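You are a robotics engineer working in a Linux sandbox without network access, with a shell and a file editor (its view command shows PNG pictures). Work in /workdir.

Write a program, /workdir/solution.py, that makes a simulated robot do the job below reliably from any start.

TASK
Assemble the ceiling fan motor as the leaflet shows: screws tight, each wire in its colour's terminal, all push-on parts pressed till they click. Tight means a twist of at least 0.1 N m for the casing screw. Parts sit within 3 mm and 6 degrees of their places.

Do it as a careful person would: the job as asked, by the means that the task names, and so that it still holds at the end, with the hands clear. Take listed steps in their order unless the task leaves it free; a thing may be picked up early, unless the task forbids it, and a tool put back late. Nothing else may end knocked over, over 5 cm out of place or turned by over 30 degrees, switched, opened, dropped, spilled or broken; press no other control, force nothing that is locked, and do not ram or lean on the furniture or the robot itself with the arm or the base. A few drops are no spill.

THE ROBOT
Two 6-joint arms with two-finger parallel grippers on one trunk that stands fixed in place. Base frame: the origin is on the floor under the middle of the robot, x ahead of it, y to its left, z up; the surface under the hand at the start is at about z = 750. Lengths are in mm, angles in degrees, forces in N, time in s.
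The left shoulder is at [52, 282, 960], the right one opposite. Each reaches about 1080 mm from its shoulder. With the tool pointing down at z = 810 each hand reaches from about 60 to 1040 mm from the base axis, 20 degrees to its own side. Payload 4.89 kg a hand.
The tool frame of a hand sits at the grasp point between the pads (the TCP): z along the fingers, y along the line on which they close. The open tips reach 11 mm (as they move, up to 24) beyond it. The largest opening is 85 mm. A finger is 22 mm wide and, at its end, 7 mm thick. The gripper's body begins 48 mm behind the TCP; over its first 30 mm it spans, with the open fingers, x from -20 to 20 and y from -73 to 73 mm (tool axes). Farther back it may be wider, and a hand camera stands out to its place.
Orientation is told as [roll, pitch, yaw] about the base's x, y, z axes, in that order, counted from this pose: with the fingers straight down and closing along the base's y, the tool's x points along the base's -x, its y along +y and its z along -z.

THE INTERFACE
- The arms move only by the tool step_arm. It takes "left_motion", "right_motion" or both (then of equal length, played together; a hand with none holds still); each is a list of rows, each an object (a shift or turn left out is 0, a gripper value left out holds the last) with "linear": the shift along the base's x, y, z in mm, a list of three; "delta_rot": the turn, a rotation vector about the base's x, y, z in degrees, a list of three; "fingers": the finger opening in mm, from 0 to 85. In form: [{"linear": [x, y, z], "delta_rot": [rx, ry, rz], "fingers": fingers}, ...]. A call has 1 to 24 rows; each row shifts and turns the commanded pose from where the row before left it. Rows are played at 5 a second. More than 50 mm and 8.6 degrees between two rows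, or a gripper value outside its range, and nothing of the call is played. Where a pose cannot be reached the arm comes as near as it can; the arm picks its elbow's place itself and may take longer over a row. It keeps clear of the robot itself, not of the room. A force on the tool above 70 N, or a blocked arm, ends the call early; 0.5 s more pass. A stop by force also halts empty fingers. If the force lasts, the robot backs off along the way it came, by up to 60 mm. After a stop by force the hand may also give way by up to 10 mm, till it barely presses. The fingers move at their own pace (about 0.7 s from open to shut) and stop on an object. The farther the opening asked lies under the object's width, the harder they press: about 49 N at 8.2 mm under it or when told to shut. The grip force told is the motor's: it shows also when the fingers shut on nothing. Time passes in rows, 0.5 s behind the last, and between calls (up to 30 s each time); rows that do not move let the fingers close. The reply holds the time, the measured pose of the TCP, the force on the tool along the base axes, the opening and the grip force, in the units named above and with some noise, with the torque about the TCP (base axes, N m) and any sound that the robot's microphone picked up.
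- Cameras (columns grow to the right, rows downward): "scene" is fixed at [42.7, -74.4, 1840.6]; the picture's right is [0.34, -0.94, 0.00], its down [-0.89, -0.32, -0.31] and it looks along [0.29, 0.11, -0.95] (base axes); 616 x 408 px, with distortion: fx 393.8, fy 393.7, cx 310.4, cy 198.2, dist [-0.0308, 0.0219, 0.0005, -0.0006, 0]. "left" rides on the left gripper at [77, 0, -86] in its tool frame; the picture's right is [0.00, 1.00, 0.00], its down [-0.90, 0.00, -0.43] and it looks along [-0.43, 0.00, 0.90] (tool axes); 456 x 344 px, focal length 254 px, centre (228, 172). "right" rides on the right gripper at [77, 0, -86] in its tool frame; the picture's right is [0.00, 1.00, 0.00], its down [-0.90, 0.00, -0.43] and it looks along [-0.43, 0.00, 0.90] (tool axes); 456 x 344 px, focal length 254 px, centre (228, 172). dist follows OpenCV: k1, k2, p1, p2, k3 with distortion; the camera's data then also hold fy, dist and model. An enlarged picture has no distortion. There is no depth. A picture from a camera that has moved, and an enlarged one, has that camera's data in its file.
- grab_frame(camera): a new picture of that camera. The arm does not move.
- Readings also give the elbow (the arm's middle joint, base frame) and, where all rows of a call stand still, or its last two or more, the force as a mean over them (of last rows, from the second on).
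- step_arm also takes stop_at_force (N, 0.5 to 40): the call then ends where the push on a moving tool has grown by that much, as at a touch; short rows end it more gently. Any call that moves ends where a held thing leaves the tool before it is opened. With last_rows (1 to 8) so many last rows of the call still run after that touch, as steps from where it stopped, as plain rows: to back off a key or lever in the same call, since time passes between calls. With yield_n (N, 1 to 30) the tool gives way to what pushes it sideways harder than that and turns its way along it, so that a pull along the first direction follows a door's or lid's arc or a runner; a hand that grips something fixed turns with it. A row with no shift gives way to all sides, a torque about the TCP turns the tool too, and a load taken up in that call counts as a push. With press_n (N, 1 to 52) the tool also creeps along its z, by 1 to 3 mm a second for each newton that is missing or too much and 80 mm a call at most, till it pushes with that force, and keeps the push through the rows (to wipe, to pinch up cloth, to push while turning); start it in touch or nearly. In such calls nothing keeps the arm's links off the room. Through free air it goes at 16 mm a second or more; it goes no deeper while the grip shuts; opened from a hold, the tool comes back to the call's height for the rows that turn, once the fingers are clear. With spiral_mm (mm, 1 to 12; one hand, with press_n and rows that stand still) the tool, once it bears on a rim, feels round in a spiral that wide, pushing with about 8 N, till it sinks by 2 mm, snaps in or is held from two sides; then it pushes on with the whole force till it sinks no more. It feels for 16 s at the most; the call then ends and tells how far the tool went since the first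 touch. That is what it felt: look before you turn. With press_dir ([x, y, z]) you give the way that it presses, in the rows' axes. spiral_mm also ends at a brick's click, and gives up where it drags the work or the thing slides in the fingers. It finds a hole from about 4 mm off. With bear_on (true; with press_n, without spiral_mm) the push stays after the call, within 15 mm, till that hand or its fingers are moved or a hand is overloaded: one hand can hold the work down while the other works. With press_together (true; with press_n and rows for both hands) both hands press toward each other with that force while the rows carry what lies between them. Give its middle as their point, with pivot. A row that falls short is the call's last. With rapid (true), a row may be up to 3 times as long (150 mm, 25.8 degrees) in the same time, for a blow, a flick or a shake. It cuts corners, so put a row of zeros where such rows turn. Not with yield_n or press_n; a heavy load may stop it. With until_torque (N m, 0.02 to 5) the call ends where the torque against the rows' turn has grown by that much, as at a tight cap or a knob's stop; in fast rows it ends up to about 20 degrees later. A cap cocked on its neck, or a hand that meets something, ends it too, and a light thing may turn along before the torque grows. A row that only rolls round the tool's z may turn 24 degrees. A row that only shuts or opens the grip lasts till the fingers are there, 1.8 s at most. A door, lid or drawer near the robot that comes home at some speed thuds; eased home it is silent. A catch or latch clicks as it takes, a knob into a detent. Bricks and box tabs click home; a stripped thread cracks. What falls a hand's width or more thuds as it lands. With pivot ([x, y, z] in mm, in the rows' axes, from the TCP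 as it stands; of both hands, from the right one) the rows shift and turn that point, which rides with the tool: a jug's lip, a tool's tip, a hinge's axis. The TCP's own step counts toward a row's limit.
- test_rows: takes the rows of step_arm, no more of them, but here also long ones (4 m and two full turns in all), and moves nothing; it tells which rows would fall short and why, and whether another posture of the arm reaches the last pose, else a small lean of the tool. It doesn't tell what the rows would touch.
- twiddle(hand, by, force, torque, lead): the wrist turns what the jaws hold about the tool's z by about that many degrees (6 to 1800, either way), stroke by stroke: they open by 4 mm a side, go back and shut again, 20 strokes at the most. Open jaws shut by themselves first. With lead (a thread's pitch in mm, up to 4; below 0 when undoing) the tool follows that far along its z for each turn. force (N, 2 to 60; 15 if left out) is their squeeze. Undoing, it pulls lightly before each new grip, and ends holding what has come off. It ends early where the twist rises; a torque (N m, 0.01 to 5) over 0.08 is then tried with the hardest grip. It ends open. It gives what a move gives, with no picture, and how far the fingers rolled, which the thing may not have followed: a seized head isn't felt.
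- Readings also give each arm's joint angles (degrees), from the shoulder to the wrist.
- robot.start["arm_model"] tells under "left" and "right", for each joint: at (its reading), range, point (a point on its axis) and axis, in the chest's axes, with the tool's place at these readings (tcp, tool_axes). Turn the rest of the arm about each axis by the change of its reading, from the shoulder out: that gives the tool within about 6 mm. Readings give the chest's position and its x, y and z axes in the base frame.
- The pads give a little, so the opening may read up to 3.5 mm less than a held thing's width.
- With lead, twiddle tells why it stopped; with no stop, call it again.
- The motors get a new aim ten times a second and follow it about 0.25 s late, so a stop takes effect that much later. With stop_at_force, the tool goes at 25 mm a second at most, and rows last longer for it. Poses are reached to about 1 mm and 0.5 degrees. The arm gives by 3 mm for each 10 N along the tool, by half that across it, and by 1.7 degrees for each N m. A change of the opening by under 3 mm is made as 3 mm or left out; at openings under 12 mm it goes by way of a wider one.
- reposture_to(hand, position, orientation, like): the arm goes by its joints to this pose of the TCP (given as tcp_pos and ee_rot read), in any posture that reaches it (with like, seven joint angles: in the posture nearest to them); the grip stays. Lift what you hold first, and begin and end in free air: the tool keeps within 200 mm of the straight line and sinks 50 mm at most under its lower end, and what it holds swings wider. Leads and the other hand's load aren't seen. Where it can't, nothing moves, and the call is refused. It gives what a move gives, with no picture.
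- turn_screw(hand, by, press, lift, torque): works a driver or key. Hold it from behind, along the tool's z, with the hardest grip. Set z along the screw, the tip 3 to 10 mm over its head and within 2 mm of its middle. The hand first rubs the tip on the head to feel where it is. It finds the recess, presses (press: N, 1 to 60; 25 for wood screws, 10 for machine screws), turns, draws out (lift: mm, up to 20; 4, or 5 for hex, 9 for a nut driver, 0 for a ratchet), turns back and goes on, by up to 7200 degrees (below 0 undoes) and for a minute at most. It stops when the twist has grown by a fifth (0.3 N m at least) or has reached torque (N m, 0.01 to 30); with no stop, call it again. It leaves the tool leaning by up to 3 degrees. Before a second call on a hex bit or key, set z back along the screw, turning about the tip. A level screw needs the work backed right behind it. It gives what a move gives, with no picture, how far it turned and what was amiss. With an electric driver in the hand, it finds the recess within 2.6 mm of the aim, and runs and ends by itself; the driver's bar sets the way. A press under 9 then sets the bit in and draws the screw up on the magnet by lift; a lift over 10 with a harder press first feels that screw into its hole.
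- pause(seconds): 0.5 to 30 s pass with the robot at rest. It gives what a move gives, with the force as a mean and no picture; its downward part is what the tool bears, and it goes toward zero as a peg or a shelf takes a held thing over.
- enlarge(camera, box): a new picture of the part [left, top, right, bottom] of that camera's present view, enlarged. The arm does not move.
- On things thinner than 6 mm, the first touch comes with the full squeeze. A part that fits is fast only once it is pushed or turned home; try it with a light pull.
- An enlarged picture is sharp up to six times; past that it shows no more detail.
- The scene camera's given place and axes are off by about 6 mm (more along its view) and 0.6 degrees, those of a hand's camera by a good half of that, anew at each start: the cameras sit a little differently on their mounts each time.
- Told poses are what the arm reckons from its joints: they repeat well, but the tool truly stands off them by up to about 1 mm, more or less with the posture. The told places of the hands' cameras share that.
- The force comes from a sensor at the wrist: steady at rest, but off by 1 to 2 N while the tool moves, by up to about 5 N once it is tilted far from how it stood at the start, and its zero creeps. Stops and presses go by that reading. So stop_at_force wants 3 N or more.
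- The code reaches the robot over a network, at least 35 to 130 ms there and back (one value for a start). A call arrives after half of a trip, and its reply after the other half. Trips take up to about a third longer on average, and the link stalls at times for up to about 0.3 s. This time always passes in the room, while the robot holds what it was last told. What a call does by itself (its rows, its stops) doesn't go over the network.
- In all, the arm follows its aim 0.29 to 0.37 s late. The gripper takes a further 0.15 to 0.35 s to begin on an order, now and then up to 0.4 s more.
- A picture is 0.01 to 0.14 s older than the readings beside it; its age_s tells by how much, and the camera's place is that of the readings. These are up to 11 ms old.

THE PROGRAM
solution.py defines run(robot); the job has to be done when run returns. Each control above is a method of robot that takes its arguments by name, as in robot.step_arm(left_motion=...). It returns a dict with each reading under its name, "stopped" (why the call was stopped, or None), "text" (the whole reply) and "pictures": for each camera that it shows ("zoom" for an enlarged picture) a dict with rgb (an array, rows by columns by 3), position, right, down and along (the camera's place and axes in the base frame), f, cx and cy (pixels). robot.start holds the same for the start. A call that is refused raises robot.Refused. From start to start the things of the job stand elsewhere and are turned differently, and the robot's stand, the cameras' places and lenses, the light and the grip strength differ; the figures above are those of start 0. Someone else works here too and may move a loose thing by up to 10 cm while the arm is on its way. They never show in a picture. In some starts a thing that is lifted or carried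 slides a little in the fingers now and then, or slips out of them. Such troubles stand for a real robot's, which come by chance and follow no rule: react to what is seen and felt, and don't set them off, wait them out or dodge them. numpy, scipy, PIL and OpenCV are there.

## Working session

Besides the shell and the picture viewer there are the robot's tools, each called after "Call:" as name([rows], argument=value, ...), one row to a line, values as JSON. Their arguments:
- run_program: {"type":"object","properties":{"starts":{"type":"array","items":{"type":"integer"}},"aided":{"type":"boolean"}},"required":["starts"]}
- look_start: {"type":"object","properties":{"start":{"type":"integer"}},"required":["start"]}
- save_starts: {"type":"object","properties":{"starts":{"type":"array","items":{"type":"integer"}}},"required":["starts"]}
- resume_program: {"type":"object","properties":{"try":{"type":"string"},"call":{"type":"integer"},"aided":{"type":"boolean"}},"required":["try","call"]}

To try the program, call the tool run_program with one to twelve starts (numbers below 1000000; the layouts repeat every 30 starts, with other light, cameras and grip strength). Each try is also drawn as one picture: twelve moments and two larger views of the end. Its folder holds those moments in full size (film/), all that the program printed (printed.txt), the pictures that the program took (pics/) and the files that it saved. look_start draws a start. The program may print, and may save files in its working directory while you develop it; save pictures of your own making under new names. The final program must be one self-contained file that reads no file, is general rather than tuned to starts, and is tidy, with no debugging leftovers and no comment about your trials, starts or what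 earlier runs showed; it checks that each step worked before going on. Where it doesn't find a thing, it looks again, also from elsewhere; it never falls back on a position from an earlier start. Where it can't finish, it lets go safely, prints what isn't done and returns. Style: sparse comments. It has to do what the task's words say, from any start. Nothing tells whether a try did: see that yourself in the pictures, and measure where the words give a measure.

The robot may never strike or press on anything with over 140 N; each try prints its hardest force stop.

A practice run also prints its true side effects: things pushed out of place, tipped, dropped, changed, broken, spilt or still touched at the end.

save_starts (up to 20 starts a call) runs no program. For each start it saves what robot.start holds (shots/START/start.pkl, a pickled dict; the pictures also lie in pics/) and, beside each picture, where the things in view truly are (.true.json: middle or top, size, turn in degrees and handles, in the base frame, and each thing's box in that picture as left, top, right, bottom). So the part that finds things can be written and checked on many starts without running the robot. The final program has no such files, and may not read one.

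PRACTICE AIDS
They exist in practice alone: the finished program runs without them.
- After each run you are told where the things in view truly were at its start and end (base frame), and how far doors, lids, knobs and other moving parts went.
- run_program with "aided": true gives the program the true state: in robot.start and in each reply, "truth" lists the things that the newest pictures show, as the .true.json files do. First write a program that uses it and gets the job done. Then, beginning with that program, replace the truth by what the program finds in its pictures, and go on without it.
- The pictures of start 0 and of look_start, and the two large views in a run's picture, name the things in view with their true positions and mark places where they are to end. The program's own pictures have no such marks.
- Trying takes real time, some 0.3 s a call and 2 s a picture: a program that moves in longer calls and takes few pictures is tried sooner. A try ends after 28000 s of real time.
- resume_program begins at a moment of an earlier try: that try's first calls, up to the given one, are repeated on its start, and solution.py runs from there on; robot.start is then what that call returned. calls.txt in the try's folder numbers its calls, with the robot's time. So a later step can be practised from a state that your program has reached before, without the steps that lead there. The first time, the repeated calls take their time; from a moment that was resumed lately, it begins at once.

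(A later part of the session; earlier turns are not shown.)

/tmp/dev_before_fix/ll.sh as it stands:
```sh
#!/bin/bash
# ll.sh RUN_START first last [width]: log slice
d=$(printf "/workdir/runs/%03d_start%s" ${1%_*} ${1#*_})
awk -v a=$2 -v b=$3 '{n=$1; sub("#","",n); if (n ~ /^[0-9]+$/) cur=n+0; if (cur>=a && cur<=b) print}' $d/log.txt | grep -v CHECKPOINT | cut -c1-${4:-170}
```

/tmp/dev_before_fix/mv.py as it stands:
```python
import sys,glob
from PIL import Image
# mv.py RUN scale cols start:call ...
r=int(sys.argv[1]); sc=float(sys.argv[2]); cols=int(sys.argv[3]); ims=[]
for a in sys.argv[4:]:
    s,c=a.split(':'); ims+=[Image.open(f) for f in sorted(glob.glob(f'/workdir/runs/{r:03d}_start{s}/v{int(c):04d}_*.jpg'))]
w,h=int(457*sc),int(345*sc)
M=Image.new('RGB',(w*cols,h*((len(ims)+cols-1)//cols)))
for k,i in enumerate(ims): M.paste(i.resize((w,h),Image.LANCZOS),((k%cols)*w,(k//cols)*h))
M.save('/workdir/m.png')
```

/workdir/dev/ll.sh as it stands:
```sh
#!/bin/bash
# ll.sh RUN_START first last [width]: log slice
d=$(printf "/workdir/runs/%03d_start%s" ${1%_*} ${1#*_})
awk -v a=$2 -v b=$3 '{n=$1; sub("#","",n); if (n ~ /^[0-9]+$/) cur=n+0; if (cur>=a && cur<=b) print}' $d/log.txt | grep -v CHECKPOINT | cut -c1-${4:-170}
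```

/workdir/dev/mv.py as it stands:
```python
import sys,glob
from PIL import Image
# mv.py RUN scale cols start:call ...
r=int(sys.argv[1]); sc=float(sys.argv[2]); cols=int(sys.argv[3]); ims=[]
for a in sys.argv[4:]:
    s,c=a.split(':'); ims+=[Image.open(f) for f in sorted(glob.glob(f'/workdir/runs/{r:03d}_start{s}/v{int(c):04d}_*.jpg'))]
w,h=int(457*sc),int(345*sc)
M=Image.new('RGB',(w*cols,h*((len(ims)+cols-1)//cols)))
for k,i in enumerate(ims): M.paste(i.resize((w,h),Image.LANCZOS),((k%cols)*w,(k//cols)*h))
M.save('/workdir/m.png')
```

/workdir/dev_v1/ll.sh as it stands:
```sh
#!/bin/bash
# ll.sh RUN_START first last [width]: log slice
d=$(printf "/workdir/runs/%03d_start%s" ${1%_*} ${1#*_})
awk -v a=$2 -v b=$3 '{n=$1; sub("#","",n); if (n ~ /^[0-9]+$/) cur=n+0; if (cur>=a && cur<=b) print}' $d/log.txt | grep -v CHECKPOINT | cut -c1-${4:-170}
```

```bash
cd /workdir && dev/ll.sh 36_43 400 500 200 | grep -v "test "
```

```text
  400 R24  f=85 p[378.4,191.8,1016.0] r[-0.1,0.2,0.1] F[0.2,0.0,0.0] op85.3 g0 
  401 R11  p[361.5,375.8,850.5] r[0.0,0.2,0.1] F[0.3,0.5,0.0] op85.3 g0 
  403 R6  f=85 p[298.1,375.4,835.9] r[0.0,0.1,0.1] F[0.5,0.0,-0.3] op85.3 g0 
#404 t675 inspect screw right <295.4,380.6,754.1 t81.6 b-79 y-78.8> 0.69
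#405 t675 pick screw right <289.3,380.6,776.3 t180.0 b0 y-180.0> 22.61 34.61 116.02
  406 R3  f=35 p[287.9,379.6,794.2] r[0.1,-0.3,0.1] F[0.0,0.5,-0.1] op34.3 g0 
  407 R2  p[288.1,380.6,792.4] r[0.3,0.2,-0.5] F[0.2,0.5,0.0] op34.3 g0 
  408 R2  p[288.0,380.7,792.5] r[-0.4,-0.2,0.1] F[0.3,0.3,-0.5] op34.3 g0 
  409 R9 stop_at_force=4 p[288.8,380.6,775.8] r[0.2,0.2,0.0] F[0.1,0.3,0.0] op34.3 g0 
  410 R1  f=0 p[288.7,380.7,776.0] r[0.2,0.2,0.1] F[0.0,0.9,0.6] op20.5 g51 
  411 R1  p[288.7,380.7,776.0] r[0.2,0.2,0.1] F[0.0,0.9,0.8] op20.5 g50 
  412 R5  p[288.4,380.5,800.6] r[0.2,0.2,0.1] F[-0.3,0.6,-0.4] op20.5 g51 
  413 R8  p[378.9,227.2,815.8] r[0.2,0.2,0.0] F[0.2,0.6,0.0] op20.5 g51 
  414 L7  p[429.7,359.5,1440.2] r[-0.1,0.0,-0.1] F[-0.3,-0.4,1.2] op85.3 g0 
  415 R15  p[548.2,-107.4,806.5] r[-0.4,0.0,-11.1] F[0.1,0.4,0.1] op20.5 g50 
  416 R14 stop_at_force=5.0 p[548.1,-108.9,787.9] r[0.1,0.0,-11.0] F[0.0,0.7,0.6] op20.5 g51 TOUCH
  417 R1  p[548.1,-108.9,787.9] r[0.1,0.0,-11.0] F[-0.1,0.7,0.2] op20.5 g51 
  418 R1  f=28 p[548.1,-108.9,787.9] r[0.1,0.0,-11.0] F[0.0,0.6,-0.1] op29.2 g0 
  419 R2  p[548.2,-109.0,806.1] r[0.1,0.0,-11.0] F[0.3,0.5,-0.3] op29.2 g0 
  421 R1  p[548.0,-108.3,836.4] r[0.1,0.0,-11.0] F[0.0,0.3,-0.4] op29.2 g0 
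  422 R6  f=85 p[621.3,-111.1,854.5] r[0.1,0.0,-0.1] F[0.3,0.5,-0.5] op85.3 g0 
  424 R6  f=85 p[556.4,-110.4,838.2] r[0.1,0.0,-0.1] F[0.6,0.6,0.1] op85.3 g0 
#425 t712 inspect screw right <554.5,-109.7,768.0 t81.4 b-96 y-95.1> 0.64
#426 t712 pick screw right <555.5,-100.4,788.5 t180.0 b0 y-96.1> 5.70 17.70 2.80
  427 R12  f=18 p[554.3,-99.8,806.5] r[0.0,-0.2,84.0] F[0.3,0.3,0.1] op17.3 g0 
  428 R2  p[554.2,-100.9,806.6] r[0.0,-0.2,83.9] F[0.2,0.7,-0.1] op17.3 g0 
  429 R12 stop_at_force=4 p[554.4,-100.7,786.2] r[0.0,0.3,83.9] F[0.0,0.6,0.6] op17.3 g0 TOUCH
  430 R1  f=0 p[554.4,-100.7,786.2] r[0.0,0.3,83.9] F[0.4,0.6,0.2] op4.9 g48 
  431 R1  p[554.4,-100.7,786.2] r[0.0,0.3,83.9] F[0.3,0.5,0.1] op4.9 g47 
  432 R5  p[554.0,-100.8,811.2] r[0.0,0.3,83.9] F[0.3,0.6,-0.6] op4.9 g47 
  433 R24  p[554.0,-135.7,905.5] r[0.1,36.7,-89.9] F[-0.6,2.4,-0.8] op4.9 g48 
  434 R1  p[554.0,-135.7,905.5] r[0.2,36.7,-89.9] F[-0.8,2.4,-0.9] op4.9 g47 
#435 t735 in hand screw <9.3,0.1,18.7 t98.3 b0 y-178.9> <9.5,0.2,19.6 t98.7 b0 y-178.9> 0.80
#435 t735 handover <555.4,-116.0,895.9 t44.6 b90 y91.0> <551.4,-95.5,916.6 t135.4 b-90 y-179.8>
  436 L16  f=23 p[551.3,-80.3,931.6] r[-44.4,0.0,0.1] F[-0.5,-0.8,2.3] op23.2 g0 
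  437 L2  p[551.1,-81.3,931.9] r[-45.0,0.0,0.1] F[-0.6,-0.9,2.4] op23.2 g0 
  438 L2  p[551.1,-81.3,930.9] r[-44.5,-0.1,0.1] F[-0.6,-1.1,2.5] op23.2 g0 
  439 L11 stop_at_force=5.0 p[551.6,-95.9,916.3] r[-44.5,-0.1,0.1] F[-0.5,-1.1,2.3] op23.2 g0 
  440 L1  f=0 p[551.7,-95.8,916.4] r[-44.5,-0.1,-0.4] F[-0.6,-0.9,2.4] op10.5 g51 
  441 L1  p[551.7,-95.8,916.4] r[-44.5,-0.1,-0.4] F[-0.7,-0.8,2.4] op10.5 g51 
  442 R1  f=17 p[553.9,-135.6,905.6] r[0.2,36.7,-89.9] F[-0.6,2.2,-0.6] op16.7 g0 
  443 R5  p[554.5,-180.5,965.7] r[0.3,36.7,-89.8] F[-0.3,2.3,-0.7] op16.7 g0 
  444 R15  p[427.7,-359.6,1439.6] r[-0.1,-0.1,-0.2] F[0.4,0.5,-0.2] op16.7 g0 
  446 L12  p[470.6,32.3,869.4] r[-0.1,0.0,60.2] F[0.3,0.2,1.1] op10.5 g51 
#447 t757 in hand screw <-3.7,0.1,28.6 t179.7 b27 y145.4> <-3.6,0.6,28.5 t179.2 b-114 y-136.1> 0.86
  448 L2  p[470.6,31.4,869.3] r[-0.6,-0.1,60.1] F[-0.2,-0.1,1.7] op10.5 g50 
  449 L22 stop_at_force=8 p[470.2,31.2,825.8] r[-0.5,-0.6,60.2] F[-0.5,0.0,1.6] op10.5 g51 TOUCH
#449 t764 insert -0.11 [470.5,31.7,825.9]
#449 t764 let go -0.11 0
  450 L1  f=18 p[470.5,32.1,826.0] r[-0.5,-0.6,60.1] F[-0.2,-0.1,1.8] op18.9 g0 
  452 L1  p[470.2,32.2,861.4] r[-0.6,-0.6,60.2] F[-0.6,-0.1,1.0] op18.9 g0 
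  453 L15  f=85 p[530.9,0.3,885.8] r[-0.1,-0.2,-30.3] F[-0.1,-0.1,1.5] op85.3 g0 
  455 L5  f=85 p[474.7,33.8,876.8] r[-0.3,0.2,-30.2] F[0.0,0.0,1.3] op85.3 g0 
#456 t772 measure screw <472.2,35.0,797.5 t0.0 b0 y0.0> <473.5,34.0,790.7 t0.3 b113 y0.0> 0.61
#456 t772 NOT HOME <473.5,34.0,790.7 t0.3 b113 y0.0>
#456 t772 pick screw left <471.4,30.7,819.9 t180.0 b0 y-120.0> 11 19 6.00
  457 L12  f=19 p[471.5,29.6,853.8] r[0.5,0.0,60.1] F[0.1,0.7,1.2] op18.9 g0 
  458 L3  p[470.7,31.0,833.6] r[0.0,-0.2,60.1] F[-0.1,0.2,1.8] op18.9 g0 
  459 L2  p[471.8,30.8,833.8] r[-0.2,0.3,60.1] F[-0.2,0.1,1.1] op18.9 g0 
  460 L7 stop_at_force=4 p[471.1,30.9,820.2] r[0.0,-0.2,60.1] F[-0.1,0.5,3.9] op18.9 g0 
  461 L1  f=0 p[470.6,31.2,820.4] r[0.1,-0.1,60.1] F[-3.2,1.4,4.8] op10.8 g51 
  462 L1  p[470.7,31.2,820.4] r[0.1,-0.1,60.1] F[-3.2,1.2,4.9] op10.8 g51 
  463 L5  p[471.4,30.8,844.5] r[0.1,-0.2,60.1] F[-0.1,0.2,0.8] op10.8 g50 
  464 L17  p[429.6,359.7,1439.8] r[-0.4,0.1,-0.2] F[-0.2,0.0,1.2] op10.8 g51 
  466 R24  f=85 p[529.2,1.6,882.7] r[-0.1,0.1,-29.9] F[0.1,0.6,-0.2] op85.3 g0 
  467 R2  p[529.1,1.4,882.8] r[0.0,0.1,-29.8] F[0.0,0.4,0.0] op85.3 g0 
  469 R5  f=85 p[473.3,33.4,876.8] r[0.0,0.1,-29.8] F[0.2,0.1,-0.1] op85.3 g0 
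#470 t798 measure screw hole <471.6,35.3,793.5 t0.0 b0 y0.0> <472.0,35.0,794.3 t2.0 b163 y0.0> 0.78
  471 R18  p[428.2,-360.6,1438.7] r[0.2,-0.2,-0.3] F[0.1,0.4,0.1] op85.3 g0 
  473 L24  p[468.7,33.1,869.9] r[0.8,-0.4,60.0] F[-0.1,0.7,1.1] op10.8 g51 
  474 L1  p[468.7,33.4,870.1] r[0.8,-0.4,60.0] F[-0.1,0.1,1.3] op10.8 g50 
#475 t810 in hand screw <-3.8,-1.0,29.7 t179.6 b129 y-161.5> <-5.5,-0.4,25.8 t179.0 b-149 y2.9> 0.76
  476 L2  p[468.5,30.0,870.0] r[-0.7,-0.8,60.0] F[0.0,0.3,1.2] op10.8 g51 
  477 L24 stop_at_force=8 p[469.2,30.3,826.4] r[-0.8,-0.9,60.1] F[0.8,0.5,4.5] op10.8 g51 
#477 t817 insert 3.19 [468.5,30.2,823.2]
#477 t817 let go 3.19 0
  478 L1  f=19 p[468.2,30.0,824.8] r[-0.8,-0.9,60.1] F[0.0,0.5,1.3] op19.2 g0 
  480 L1  p[468.1,30.1,861.1] r[-0.8,-0.9,60.0] F[0.1,-0.1,1.3] op19.2 g0 
  481 L15  f=85 p[531.1,1.2,886.8] r[0.2,-0.1,-29.9] F[-0.3,0.5,0.9] op85.3 g0 
  483 L5  f=85 p[474.5,33.0,876.4] r[0.2,-0.1,-29.9] F[0.3,0.1,1.4] op85.3 g0 
#484 t825 measure screw <472.0,35.0,797.5 t0.0 b0 y0.0> <468.0,37.3,795.5 t0.9 b-23 y0.0> 0.59
#484 t825 NOT HOME <468.0,37.3,795.5 t0.9 b-23 y0.0>
#484 t825 pick screw left <466.4,33.7,824.7 t180.0 b0 y-120.0> 11 19 6.00
  485 L12  f=19 p[466.0,34.7,853.9] r[-0.1,0.0,59.8] F[0.4,0.8,1.2] op19.2 g0 
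  486 L3  p[466.0,33.5,838.6] r[-0.1,0.0,59.8] F[0.1,0.3,1.7] op19.2 g0 
  487 L2  p[467.0,33.3,838.6] r[-0.1,0.0,60.3] F[-0.2,0.4,1.5] op19.2 g0 
  488 L7 stop_at_force=4 p[466.2,34.4,823.6] r[-0.1,0.0,60.3] F[-0.1,0.1,1.6] op19.2 g0 
  489 L1  f=0 p[466.2,34.5,824.0] r[-0.1,-0.1,59.8] F[0.4,0.9,3.3] op0.0 g40 
  490 L1  p[466.1,34.5,824.0] r[-0.1,-0.1,59.8] F[-0.1,0.7,3.0] op0.0 g40 
  491 L1  f=19 p[466.1,34.5,824.0] r[-0.1,-0.1,59.8] F[0.5,0.0,1.6] op18.9 g0 
  492 L1  p[465.8,33.6,838.3] r[0.1,0.0,60.2] F[0.1,0.1,1.1] op18.9 g0 
  494 L1  p[465.8,33.9,860.7] r[0.2,0.1,60.2] F[-0.4,0.6,1.4] op18.9 g0 
  495 L15  f=85 p[531.1,1.6,886.8] r[0.0,0.2,-29.9] F[0.0,0.6,1.4] op84.8 g0 
  497 L5  f=85 p[475.1,32.4,876.3] r[-0.1,-0.1,-30.2] F[0.2,0.3,1.7] op84.8 g0 
#498 t845 measure screw <472.0,35.0,797.5 t0.0 b0 y0.0> <469.6,36.7,812.3 t0.8 b50 y0.0> 0.46
#498 t845 NOT HOME <469.6,36.7,812.3 t0.8 b50 y0.0>
#498 t845 pick screw left <467.8,33.5,841.4 t180.0 b0 y-120.0> 11 19 6.00
  499 L13  f=19 p[467.5,34.3,854.6] r[0.0,-0.1,60.0] F[0.2,0.3,1.6] op19.2 g0 
  500 L2  p[468.2,33.1,855.6] r[-0.1,-0.1,60.0] F[-0.1,0.4,1.3] op19.2 g0 
```

```bash
cd /workdir && grep -E "^#" runs/036_start45/log.txt | awk '{n=$1; sub("#","",n); if (n+0>=100 && n+0<=790) print}' | cut -c1-170
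```

```text
#100 t153 STEP 2 rotor
#106 t158 measure red bearing <463.3,109.9,777.1 t0.0 b-0 y-0.1> <463.7,110.1,777.1 t0.9 b2 y-0.1> 0.95
#112 t165 inspect rotor right <641.2,-232.0,780.8 t8.3 b-1 y1.2> 0.78
#113 t165 pick rotor right <711.0,-232.0,789.1 t171.7 b179 y-91.8> 12.40 26.40 3.45
#121 t180 TROUBLE Trouble('the rotor slipped out')
#127 t189 measure red bearing <463.3,109.9,777.1 t0.0 b-0 y-0.1> <463.9,110.1,776.7 t0.4 b-6 y-0.1> 0.94
#133 t196 inspect rotor right <641.7,-232.4,781.1 t8.3 b-1 y-0.0> 0.78
#134 t196 pick rotor right <574.3,-232.4,789.3 t171.7 b179 y-91.5> 12.40 26.40 3.38
#145 t217 in hand rotor <0.4,-68.3,-2.2 t179.9 b80 y70.3> <0.2,-68.3,-2.3 t179.8 b146 y-157.3> 0.80
#148 t223 insert 9.93 [498.2,169.1,792.7]
#151 t243 spiral 6.52
#153 t262 spiral 6.36
#154 t263 TROUBLE Miss('the rotor does not go in')
#161 t277 measure red bearing <463.3,109.9,777.1 t0.0 b-0 y-0.1> <461.6,107.0,778.0 t0.8 b45 y-0.1> 0.94
#166 t289 in hand rotor <0.2,-68.3,-2.3 t179.8 b146 y-157.3> <0.3,-68.2,-2.7 t179.8 b134 y177.1> 0.77
#169 t295 insert 10.35 [496.1,165.9,792.3]
#172 t304 spiral 5.65
#174 t322 spiral 5.53
#175 t324 TROUBLE Miss('the rotor does not go in')
#182 t338 measure red bearing <463.3,109.9,777.1 t0.0 b-0 y-0.1> <461.8,109.8,777.2 t0.2 b32 y-0.1> 0.93
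#187 t349 in hand rotor <0.3,-68.2,-2.7 t179.8 b134 y177.1> <0.4,-68.2,-2.5 t179.9 b132 y174.4> 0.81
#190 t355 insert 9.66 [496.3,168.7,792.4]
#193 t364 spiral 5.57
#195 t382 spiral 5.69
#196 t384 TROUBLE Miss('the rotor does not go in')
#207 t398 measure red bearing <463.3,109.9,777.1 t0.0 b-0 y-0.1> <463.8,109.3,777.0 t0.7 b7 y-0.1> 0.94
#213 t405 inspect rotor right <543.8,-110.1,782.9 t0.1 b-22 y0.0> 0.85
#214 t405 pick rotor right <543.8,-178.7,791.2 t180.0 b0 y180.0> 12.40 26.40 0.00
#224 t420 in hand rotor <-0.0,68.8,7.5 t179.8 b163 y-34.4> <-0.0,67.9,7.4 t179.6 b-34 y-68.7> 0.78
#227 t426 insert 0.57 [497.7,50.5,802.5]
#227 t426 let go 0.57 0
#234 t433 measure rotor <463.8,109.3,794.8 t0.0 b-0 y-0.1> <464.3,109.6,794.8 t0.7 b147 y-0.1> 0.67
#234 t433 STEP 3 stator
#239 t438 measure red bearing <463.3,109.9,777.1 t0.0 b-0 y-0.1> <463.7,109.2,776.6 t0.5 b-123 y-0.1> 0.94
#245 t444 inspect stator right <353.6,-94.9,791.2 t0.2 b-168 y-0.0> 0.71
#246 t444 pick stator right <353.3,-95.0,868.3 t180.0 b0 y180.0> 16 30 0.00
#257 t463 in hand stator <-1.4,-0.1,76.5 t179.4 b-13 y-26.3> <-2.2,0.1,76.2 t178.9 b-10 y-20.0> 0.66
#260 t470 insert 0.14 [463.1,109.3,867.6]
#260 t470 let go 0.14 0
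#267 t478 measure stator <463.7,109.2,791.4 t0.0 b-0 y-0.1> <463.7,109.2,791.5 t0.3 b177 y-0.1> 0.65
#267 t478 STEP 4 spacer
#272 t483 measure shaft <463.3,109.9,888.9 t0.0 b-0 y-0.1> <463.3,109.3,889.0 t0.7 b77 y-0.1> 0.76
#278 t495 inspect spacer left <322.4,518.3,770.3 t0.6 b8 y-0.0> 0.84
#279 t495 pick spacer left <322.7,518.3,797.8 t180.0 b0 y180.0> 22.80 36.80 0.00
#287 t509 in hand spacer <0.7,-0.3,28.1 t179.0 b159 y-43.4> <0.8,0.3,27.5 t178.4 b168 y-24.7> 0.97
#291 t522 insert 12.02 [463.4,108.9,831.9]
#291 t522 let go 12.02 0
#298 t532 measure spacer <463.3,109.3,804.4 t0.0 b-0 y-0.1> <463.5,110.0,804.4 t1.0 b-9 y-0.1> 0.91
#298 t532 STEP 5 upper casing
#304 t537 measure casing rim <463.3,109.9,773.1 t0.0 b-0 y-0.1> <460.0,111.6,773.0 t4.0 b147 y-0.9> 0.51
#310 t543 measure shaft <463.3,109.3,888.9 t0.0 b-0 y-0.9> <463.6,109.4,888.7 t1.8 b1 y-0.9> 0.79
#316 t549 inspect upper casing left <488.4,385.1,767.3 t0.2 b153 y25.0> 0.85
#317 t549 pick upper casing left <488.2,385.2,820.7 t180.0 b0 y180.0> 43.50 57.50 0.00
#327 t566 in hand upper casing <-0.9,0.3,53.0 t179.2 b7 y39.8> <-0.8,0.1,53.0 t179.4 b25 y74.6> 0.70
#332 t582 insert 0.67 [463.2,109.2,846.6]
#332 t582 let go 0.67 0
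#339 t590 measure upper casing <463.6,109.4,793.6 t0.0 b-0 y-0.9> <463.4,109.2,794.1 t0.2 b158 y-1.6> 0.73
#339 t590 STEP 6 blue bearing
#344 t594 measure shaft <463.6,109.4,888.9 t0.0 b-0 y-0.9> <463.6,109.4,889.1 t0.2 b-88 y-0.9> 0.87
#360 t611 inspect blue bearing right <313.8,385.0,780.8 t0.1 b4 y-0.0> 0.91
#361 t611 pick blue bearing right <313.8,385.0,798.9 t180.0 b0 y180.0> 35 49 0.00
#373 t630 in hand blue bearing <-0.6,-0.0,18.9 t179.9 b98 y-163.4> <-0.6,-0.1,19.2 t179.8 b170 y-19.9> 0.97
#375 t638 insert 0.14 [462.9,109.5,856.0]
#375 t638 let go 0.14 0
#383 t651 thumb 1 -1.12
#384 t652 STEP 7 screw
#390 t660 measure screw hole <546.9,110.3,792.1 t0.0 b-0 y-0.9> <550.4,111.0,792.7 t1.1 b92 y-0.9> 0.77
#407 t678 inspect screw right <273.6,290.7,764.9 t80.6 b-10 y-9.9> 0.72
#408 t678 pick screw right <264.4,292.3,787.2 t180.0 b0 y170.0> 5.70 17.70 0.33
#418 t700 in hand screw <-9.9,-0.0,20.5 t99.5 b180 y0.4> <-9.8,-0.1,20.2 t99.5 b180 y0.3> 0.90
#418 t700 handover <503.7,-118.1,895.3 t44.6 b90 y90.6> <499.6,-97.7,916.0 t135.4 b-90 y-179.5>
#431 t724 in hand screw <-4.6,1.0,29.0 t179.8 b-101 y-110.5> <-4.8,0.6,28.8 t179.7 b110 y-48.7> 0.85
#434 t732 insert -0.49 [554.9,112.9,824.9]
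#434 t732 let go -0.49 0
#441 t740 measure screw <550.4,111.0,796.1 t0.0 b-0 y-0.9> <550.6,110.8,789.3 t1.6 b50 y-0.9> 0.56
#441 t740 NOT HOME <550.6,110.8,789.3 t1.6 b50 y-0.9>
#441 t740 pick screw left <555.0,112.4,818.5 t180.0 b0 y15.0> 11 19 6.00
#456 t767 measure screw hole <546.9,110.3,792.1 t0.0 b-0 y-0.9> <551.6,111.4,791.9 t0.9 b76 y-0.9> 0.85
#461 t778 in hand screw <-4.8,0.1,31.9 t178.5 b-38 y89.1> <-5.2,-0.4,30.8 t179.6 b-134 y-104.5> 0.83
#464 t786 insert 0.48 [556.9,112.2,826.8]
#464 t786 let go 0.48 0
#471 t795 measure screw <551.6,111.4,796.1 t0.0 b-0 y-0.9> <552.3,111.2,790.5 t0.7 b-111 y-0.9> 0.64
#471 t795 NOT HOME <552.3,111.2,790.5 t0.7 b-111 y-0.9>
#471 t795 pick screw left <556.0,111.9,819.7 t180.0 b0 y15.0> 11 19 6.00
#486 t822 measure screw hole <546.9,110.3,792.1 t0.0 b-0 y-0.9> <551.7,111.8,792.6 t0.5 b-97 y-0.9> 0.81
#491 t833 in hand screw <-4.8,-0.3,29.4 t179.4 b124 y52.0> <-4.5,-0.5,29.1 t178.0 b139 y82.6> 0.83
#494 t840 insert -1.59 [556.8,113.2,825.1]
#494 t840 let go -1.59 0
#501 t848 measure screw <551.7,111.8,796.1 t0.0 b-0 y-0.9> <552.3,111.9,791.3 t0.9 b-179 y-0.9> 0.66
#501 t848 STEP 8 screw
#507 t855 measure screw hole <417.6,187.6,792.1 t0.0 b-0 y-0.9> <422.5,185.3,786.8 t0.1 b120 y-0.9> 0.62
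#507 t855 TROUBLE Miss('the screw hole is not where it should be')
#513 t860 measure screw hole <417.6,187.6,792.1 t0.0 b-0 y-0.9> <419.1,183.7,796.5 t0.4 b105 y-0.9> 0.65
#513 t860 TROUBLE Miss('the screw hole is not where it should be')
#519 t865 measure screw hole <417.6,187.6,792.1 t0.0 b-0 y-0.9> <421.6,187.3,785.6 t0.5 b36 y-0.9> 0.58
#519 t865 TROUBLE Miss('the screw hole is not where it should be')
#525 t870 measure screw hole <417.6,187.6,792.1 t0.0 b-0 y-0.9> <419.3,183.8,794.9 t0.4 b96 y-0.9> 0.63
#531 t875 inspect screw left <341.4,148.2,766.1 t80.3 b-175 y-172.0> 0.74
#532 t875 pick screw left <337.8,149.9,787.1 t180.0 b0 y155.4> 19.21 31.21 113.89
#550 t907 inspect screw left <503.8,310.9,766.2 t80.9 b-107 y-106.2> 0.73
#551 t907 pick screw left <506.5,319.8,787.2 t180.0 b0 y-106.7> 5.70 17.70 2.44
#560 t925 in hand screw <9.3,0.7,20.2 t99.1 b-0 y-179.6> <9.1,0.4,20.5 t99.5 b-0 y-179.7> 0.86
#560 t925 handover <504.7,317.2,894.7 t44.6 b-90 y-89.6> <500.7,296.7,915.4 t135.4 b90 y-179.7>
#572 t947 in hand screw <-3.9,0.0,28.6 t179.6 b-84 y101.7> <-3.6,-0.4,28.5 t179.3 b-152 y-33.3> 0.80
#575 t954 insert -1.09 [417.9,187.5,824.6]
#575 t954 let go -1.09 0
#582 t962 measure screw <419.3,183.8,796.1 t0.0 b-0 y-0.9> <420.0,182.7,790.8 t0.3 b155 y-0.9> 0.63
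#582 t962 NOT HOME <420.0,182.7,790.8 t0.3 b155 y-0.9>
#582 t962 pick screw right <417.9,186.3,820.0 t180.0 b0 y120.0> 11 19 6.00
#595 t987 measure screw hole <417.6,187.6,792.1 t0.0 b-0 y-0.9> <418.4,184.2,795.9 t0.5 b58 y-0.9> 0.72
#595 t987 TROUBLE Miss('the screw hole is not where it should be')
#601 t992 measure screw hole <417.6,187.6,792.1 t0.0 b-0 y-0.9> <418.7,184.3,794.5 t0.6 b50 y-0.9> 0.73
#606 t1003 in hand screw <-4.2,-0.5,29.4 t179.3 b-34 y-9.4> <-4.1,-0.6,29.3 t179.4 b-120 y178.0> 0.80
#609 t1010 insert 8.02 [417.4,188.4,825.4]
#611 t1016 spiral -5.34
#611 t1016 let go -5.34 0
#618 t1024 measure screw <418.7,184.3,796.1 t0.0 b-0 y-0.9> <418.4,181.9,791.2 t0.5 b-96 y-0.9> 0.59
#618 t1024 STEP 9 screw
#624 t1030 measure screw hole <415.3,37.0,792.1 t0.0 b-0 y-0.9> <418.3,36.2,792.8 t0.2 b-51 y-0.9> 0.73
#631 t1040 inspect screw right <273.1,431.6,765.7 t79.9 b-64 y-56.9> 0.77
#632 t1040 pick screw right <269.0,440.0,787.2 t180.0 b0 y115.8> 5.70 17.70 2.14
#641 t1063 in hand screw <-9.2,-0.2,20.2 t100.3 b-180 y7.3> <-8.8,-0.2,20.5 t100.0 b-180 y7.3> 0.95
#641 t1063 handover <504.2,-116.8,894.9 t45.3 b90 y97.5> <500.2,-96.1,915.4 t134.7 b-90 y-180.0>
#653 t1086 in hand screw <-4.3,0.8,29.2 t179.6 b133 y3.5> <-4.4,0.4,28.9 t179.0 b142 y22.6> 0.81
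#656 t1093 insert 6.83 [416.5,31.8,825.0]
#658 t1101 spiral -4.48
#658 t1101 let go -4.48 0
#665 t1109 measure screw <418.3,36.2,796.1 t0.0 b-0 y-0.9> <422.9,35.9,790.3 t1.9 b92 y-0.9> 0.69
#665 t1109 NOT HOME <422.9,35.9,790.3 t1.9 b92 y-0.9>
#665 t1109 pick screw left <420.8,33.4,819.5 t180.0 b0 y-120.0> 11 19 6.00
#680 t1135 measure screw hole <415.3,37.0,792.1 t0.0 b-0 y-0.9> <417.5,36.1,794.1 t0.9 b-35 y-0.9> 0.55
#685 t1146 in hand screw <-3.2,-0.1,31.0 t178.1 b131 y-159.6> <-3.0,0.2,31.4 t178.5 b134 y-153.1> 0.84
#687 t1152 insert 6.73 [416.4,32.6,827.5]
#689 t1159 spiral -0.28
#689 t1159 let go -0.28 0
#696 t1167 measure screw <417.5,36.1,796.1 t0.0 b-0 y-0.9> <415.0,38.0,798.1 t2.3 b-7 y-0.9> 0.56
#696 t1167 NOT HOME <415.0,38.0,798.1 t2.3 b-7 y-0.9>
#696 t1167 pick screw left <414.1,34.4,827.3 t180.0 b0 y-120.0> 11 19 6.00
#710 t1191 measure screw hole <415.3,37.0,792.1 t0.0 b-0 y-0.9> <415.2,37.9,796.0 t1.5 b-36 y-0.9> 0.75
#710 t1191 TROUBLE Miss('the screw hole is not where it should be')
#716 t1196 measure screw hole <415.3,37.0,792.1 t0.0 b-0 y-0.9> <415.1,38.0,796.0 t0.9 b-30 y-0.9> 0.75
#716 t1196 TROUBLE Miss('the screw hole is not where it should be')
#722 t1201 measure screw hole <415.3,37.0,792.1 t0.0 b-0 y-0.9> <415.3,37.9,795.3 t1.4 b-29 y-0.9> 0.70
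#727 t1212 in hand screw <-3.9,0.1,28.6 t178.0 b-109 y81.8> <-3.3,0.2,29.9 t178.7 b-87 y124.8> 0.90
#730 t1220 insert 6.74 [413.3,35.3,826.1]
#732 t1228 spiral 0.68
#732 t1228 let go 0.68 0
#739 t1236 measure screw <415.3,37.9,796.1 t0.0 b-0 y-0.9> <414.7,35.9,797.1 t0.6 b86 y-0.9> 0.67
#739 t1236 STEP 10 tightening a screw
#745 t1247 inspect screwdriver right <428.7,-294.5,774.2 t86.1 b-1 y-5.8> 0.67
#746 t1247 pick screwdriver right <444.7,-294.7,792.1 t180.0 b0 y179.3> 24.80 36.80 9.23
#754 t1265 in hand screwdriver <16.2,0.1,18.5 t93.9 b180 y-5.3> <16.1,-0.3,18.8 t93.3 b180 y-5.4> 0.70
#754 t1265 handover <503.9,-182.3,906.3 t45.4 b90 y84.2> <504.0,-127.2,960.6 t134.6 b-90 y179.9>
#772 t1308 bit [-0.4,-0.6,179.5] [-1.5,0.6,180.7] 0.56
#776 t1315 head [551.7,111.8,806.4] <550.2,111.0,801.8 t0.1 b179 y0.0> 0.58
#782 t1379 TROUBLE Miss('the bit has found no recess')
```

```bash
cd /workdir && python3 dev/mv.py 36 0.9 4 43:456 43:470 45:390 45:441 45:471 45:507 && grep -E "^#" runs/036_start43/log.txt | grep -E "screw hole|measure screw|insert|spiral|upper|casing" | cut -c1-150 | head -30; ls runs/036_start45 | grep -v -E "^(v|d|state)[0-9]"
```

```text
#54 t65 casing <514.8,110.6,774.5 t0.5 b-26 y0.0> 0.72 [514.9,110.6,773.5] [1.2,0.4,0.5]
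#54 t65 spot upper casing (([46.0,363.0] 0.61))
#77 t134 insert 2.21 [514.7,110.8,797.1]
#111 t187 insert 0.38 [549.4,51.9,805.5]
#144 t233 insert -0.22 [515.7,110.8,868.8]
#186 t306 insert 11.39 [514.4,110.9,833.6]
#193 t316 STEP 5 upper casing
#199 t321 measure casing rim <514.8,110.6,774.5 t0.0 b0 y0.0> <515.1,110.6,773.9 t0.4 b-40 y0.0> 0.79
#211 t339 inspect upper casing left <561.3,475.3,768.0 t0.3 b-177 y44.2> 0.82
#212 t339 pick upper casing left <561.0,475.3,821.3 t180.0 b0 y180.0> 43.50 57.50 0.00
#220 t360 in hand upper casing <-0.4,0.5,53.5 t179.7 b-25 y-6.5> <0.1,0.1,53.7 t179.9 b-51 y-58.1> 0.69
#225 t377 insert -0.22 [514.6,110.4,848.6]
#232 t384 measure upper casing <514.6,110.6,795.0 t0.0 b0 y0.0> <515.1,109.8,794.9 t0.4 b180 y-0.3> 0.75
#257 t422 insert 0.83 [514.7,110.9,856.4]
#271 t442 measure screw hole <602.1,110.7,793.5 t0.0 b0 y0.0> <602.0,111.1,793.4 t1.6 b89 y0.0> 0.69
#301 t504 insert -0.02 [606.8,109.8,825.5]
#309 t518 measure screw <602.0,111.1,797.5 t0.0 b0 y0.0> <602.4,109.8,794.5 t2.1 b76 y0.0> 0.58
#315 t525 measure screw hole <471.6,186.0,793.5 t0.0 b0 y0.0> <471.1,185.4,793.8 t1.6 b-143 y0.0> 0.82
#365 t621 insert -0.29 [468.6,190.0,825.1]
#372 t630 measure screw <471.1,185.4,797.5 t0.0 b0 y0.0> <471.0,185.6,797.5 t0.6 b-116 y0.0> 0.69
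#378 t637 measure screw hole <471.6,35.3,793.5 t0.0 b0 y0.0> <472.2,35.0,793.5 t1.6 b144 y0.0> 0.78
#449 t764 insert -0.11 [470.5,31.7,825.9]
#456 t772 measure screw <472.2,35.0,797.5 t0.0 b0 y0.0> <473.5,34.0,790.7 t0.3 b113 y0.0> 0.61
#470 t798 measure screw hole <471.6,35.3,793.5 t0.0 b0 y0.0> <472.0,35.0,794.3 t2.0 b163 y0.0> 0.78
#477 t817 insert 3.19 [468.5,30.2,823.2]
#484 t825 measure screw <472.0,35.0,797.5 t0.0 b0 y0.0> <468.0,37.3,795.5 t0.9 b-23 y0.0> 0.59
#498 t845 measure screw <472.0,35.0,797.5 t0.0 b0 y0.0> <469.6,36.7,812.3 t0.8 b50 y0.0> 0.46
#512 t866 measure screw hole <471.6,35.3,793.5 t0.0 b0 y0.0> <471.0,33.2,796.3 t0.8 b-27 y0.0> 0.68
#673 t1102 measure screw hole <471.6,35.3,793.5 t0.0 b0 y0.0> <472.7,34.5,779.5 t0.2 b-104 y0.0> 0.47
#673 t1102 TROUBLE Miss('the screw hole is not where it should be')
calls.txt
film
film.png
log.txt
pics
printed.txt
solution.py
```

View /workdir/m.png

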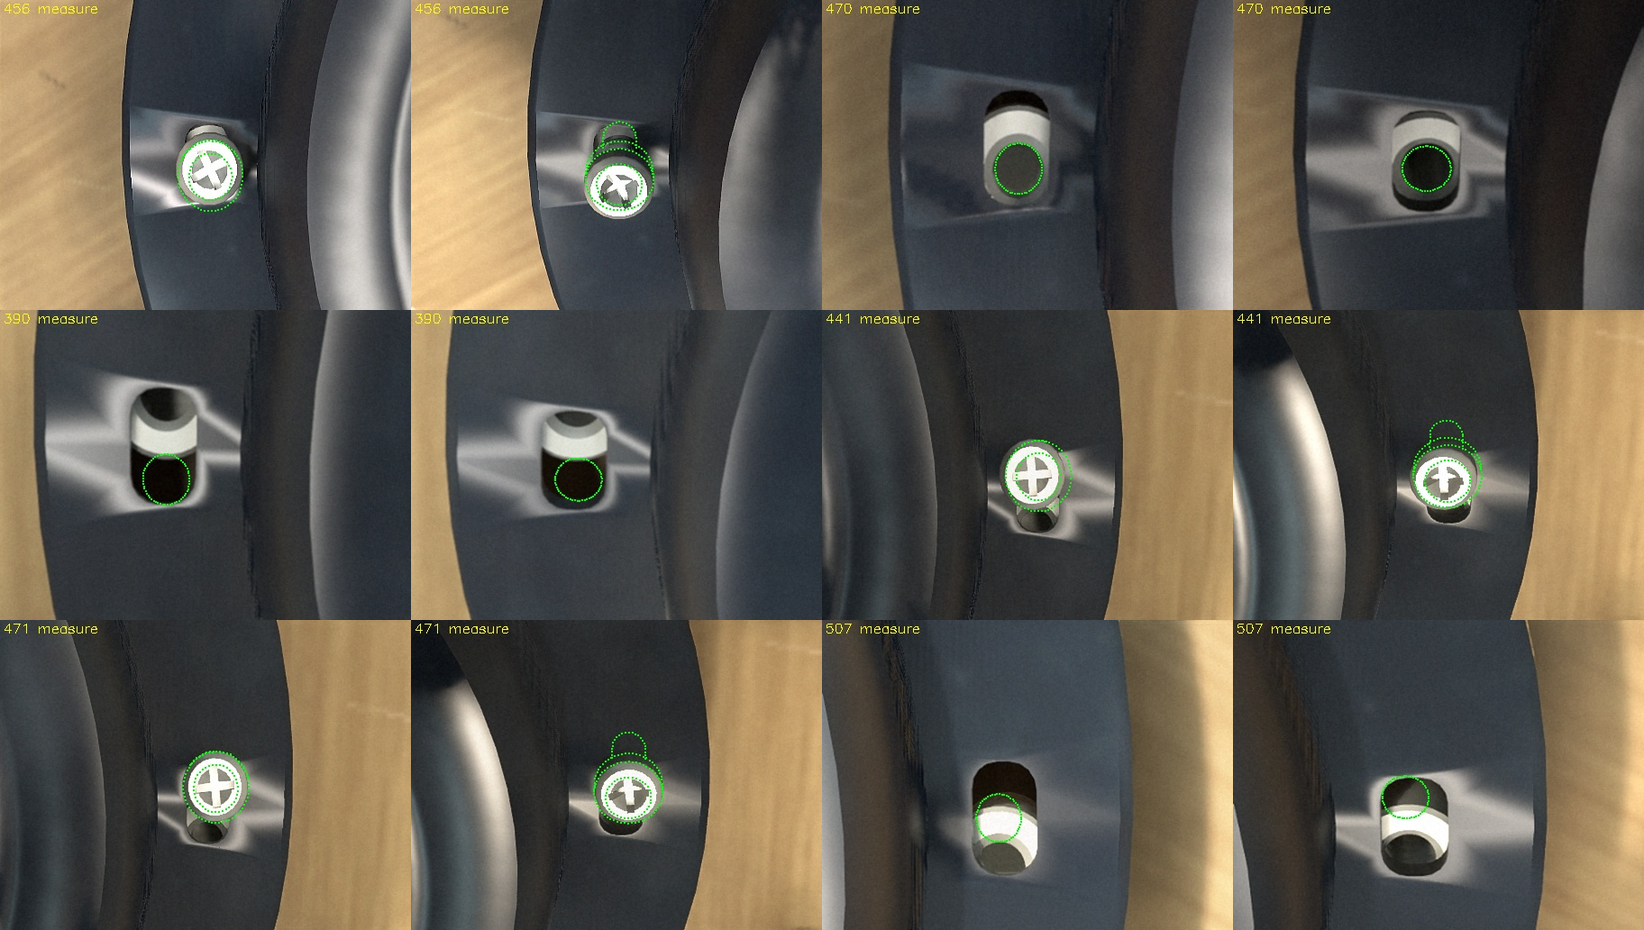

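```bash
cd /workdir && python3 dev/mv.py 36 0.9 4 43:447 43:475 43:484 43:498 43:512 43:309 43:372; dev/ll.sh 36_43 500 520 200 | grep -v "test "
```

```text
  500 L2  p[468.2,33.1,855.6] r[-0.1,-0.1,60.0] F[-0.1,0.4,1.3] op19.2 g0 
  501 L2  p[467.3,33.1,854.5] r[-0.1,-0.1,60.0] F[0.5,0.2,1.3] op19.2 g0 
  502 L7 stop_at_force=4 p[467.6,34.0,841.6] r[0.4,0.1,60.0] F[-0.1,0.3,1.9] op19.2 g0 
  503 L1  f=0 p[467.6,34.1,841.6] r[0.3,0.5,60.0] F[-0.2,0.1,1.9] op0.0 g39 
  504 L1  p[467.6,34.1,841.6] r[0.3,0.5,60.0] F[0.1,0.3,1.8] op0.0 g39 
  505 L1  f=19 p[468.6,34.1,841.8] r[0.3,0.5,60.0] F[-0.2,0.3,1.7] op18.9 g0 
  506 L1  p[467.5,34.1,854.9] r[-0.1,-0.1,60.0] F[0.1,0.0,1.1] op18.9 g0 
  508 L1  p[467.5,34.1,860.9] r[-0.1,-0.1,60.0] F[-0.1,0.6,1.7] op18.9 g0 
  509 L15  f=85 p[529.7,0.9,882.2] r[0.2,0.1,-29.9] F[0.1,0.5,1.3] op85.3 g0 
  511 L5  f=85 p[474.6,34.0,877.3] r[-0.2,-0.1,-29.8] F[0.2,0.1,1.4] op85.3 g0 
#512 t866 measure screw hole <471.6,35.3,793.5 t0.0 b0 y0.0> <471.0,33.2,796.3 t0.8 b-27 y0.0> 0.68
  513 L17  p[429.4,360.6,1439.8] r[-0.1,-0.3,-0.2] F[0.2,0.4,1.4] op85.3 g0 
  515 R24  f=85 p[361.6,45.6,874.9] r[-0.1,-0.1,-0.3] F[0.3,0.1,0.1] op85.3 g0 
  516 R3  p[361.8,45.2,850.8] r[0.0,-0.1,-0.3] F[0.2,0.4,0.2] op85.3 g0 
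  518 R6  f=85 p[295.3,44.7,835.9] r[0.0,-0.1,0.2] F[0.7,0.2,0.3] op85.3 g0 
#519 t880 inspect screw right <302.3,26.4,743.8 t81.7 b3 y4.1> 0.37
  520 R12  f=85 p[417.8,44.6,1040.6] r[-0.2,13.9,-0.2] F[0.1,0.3,0.2] op85.3 g0 
```

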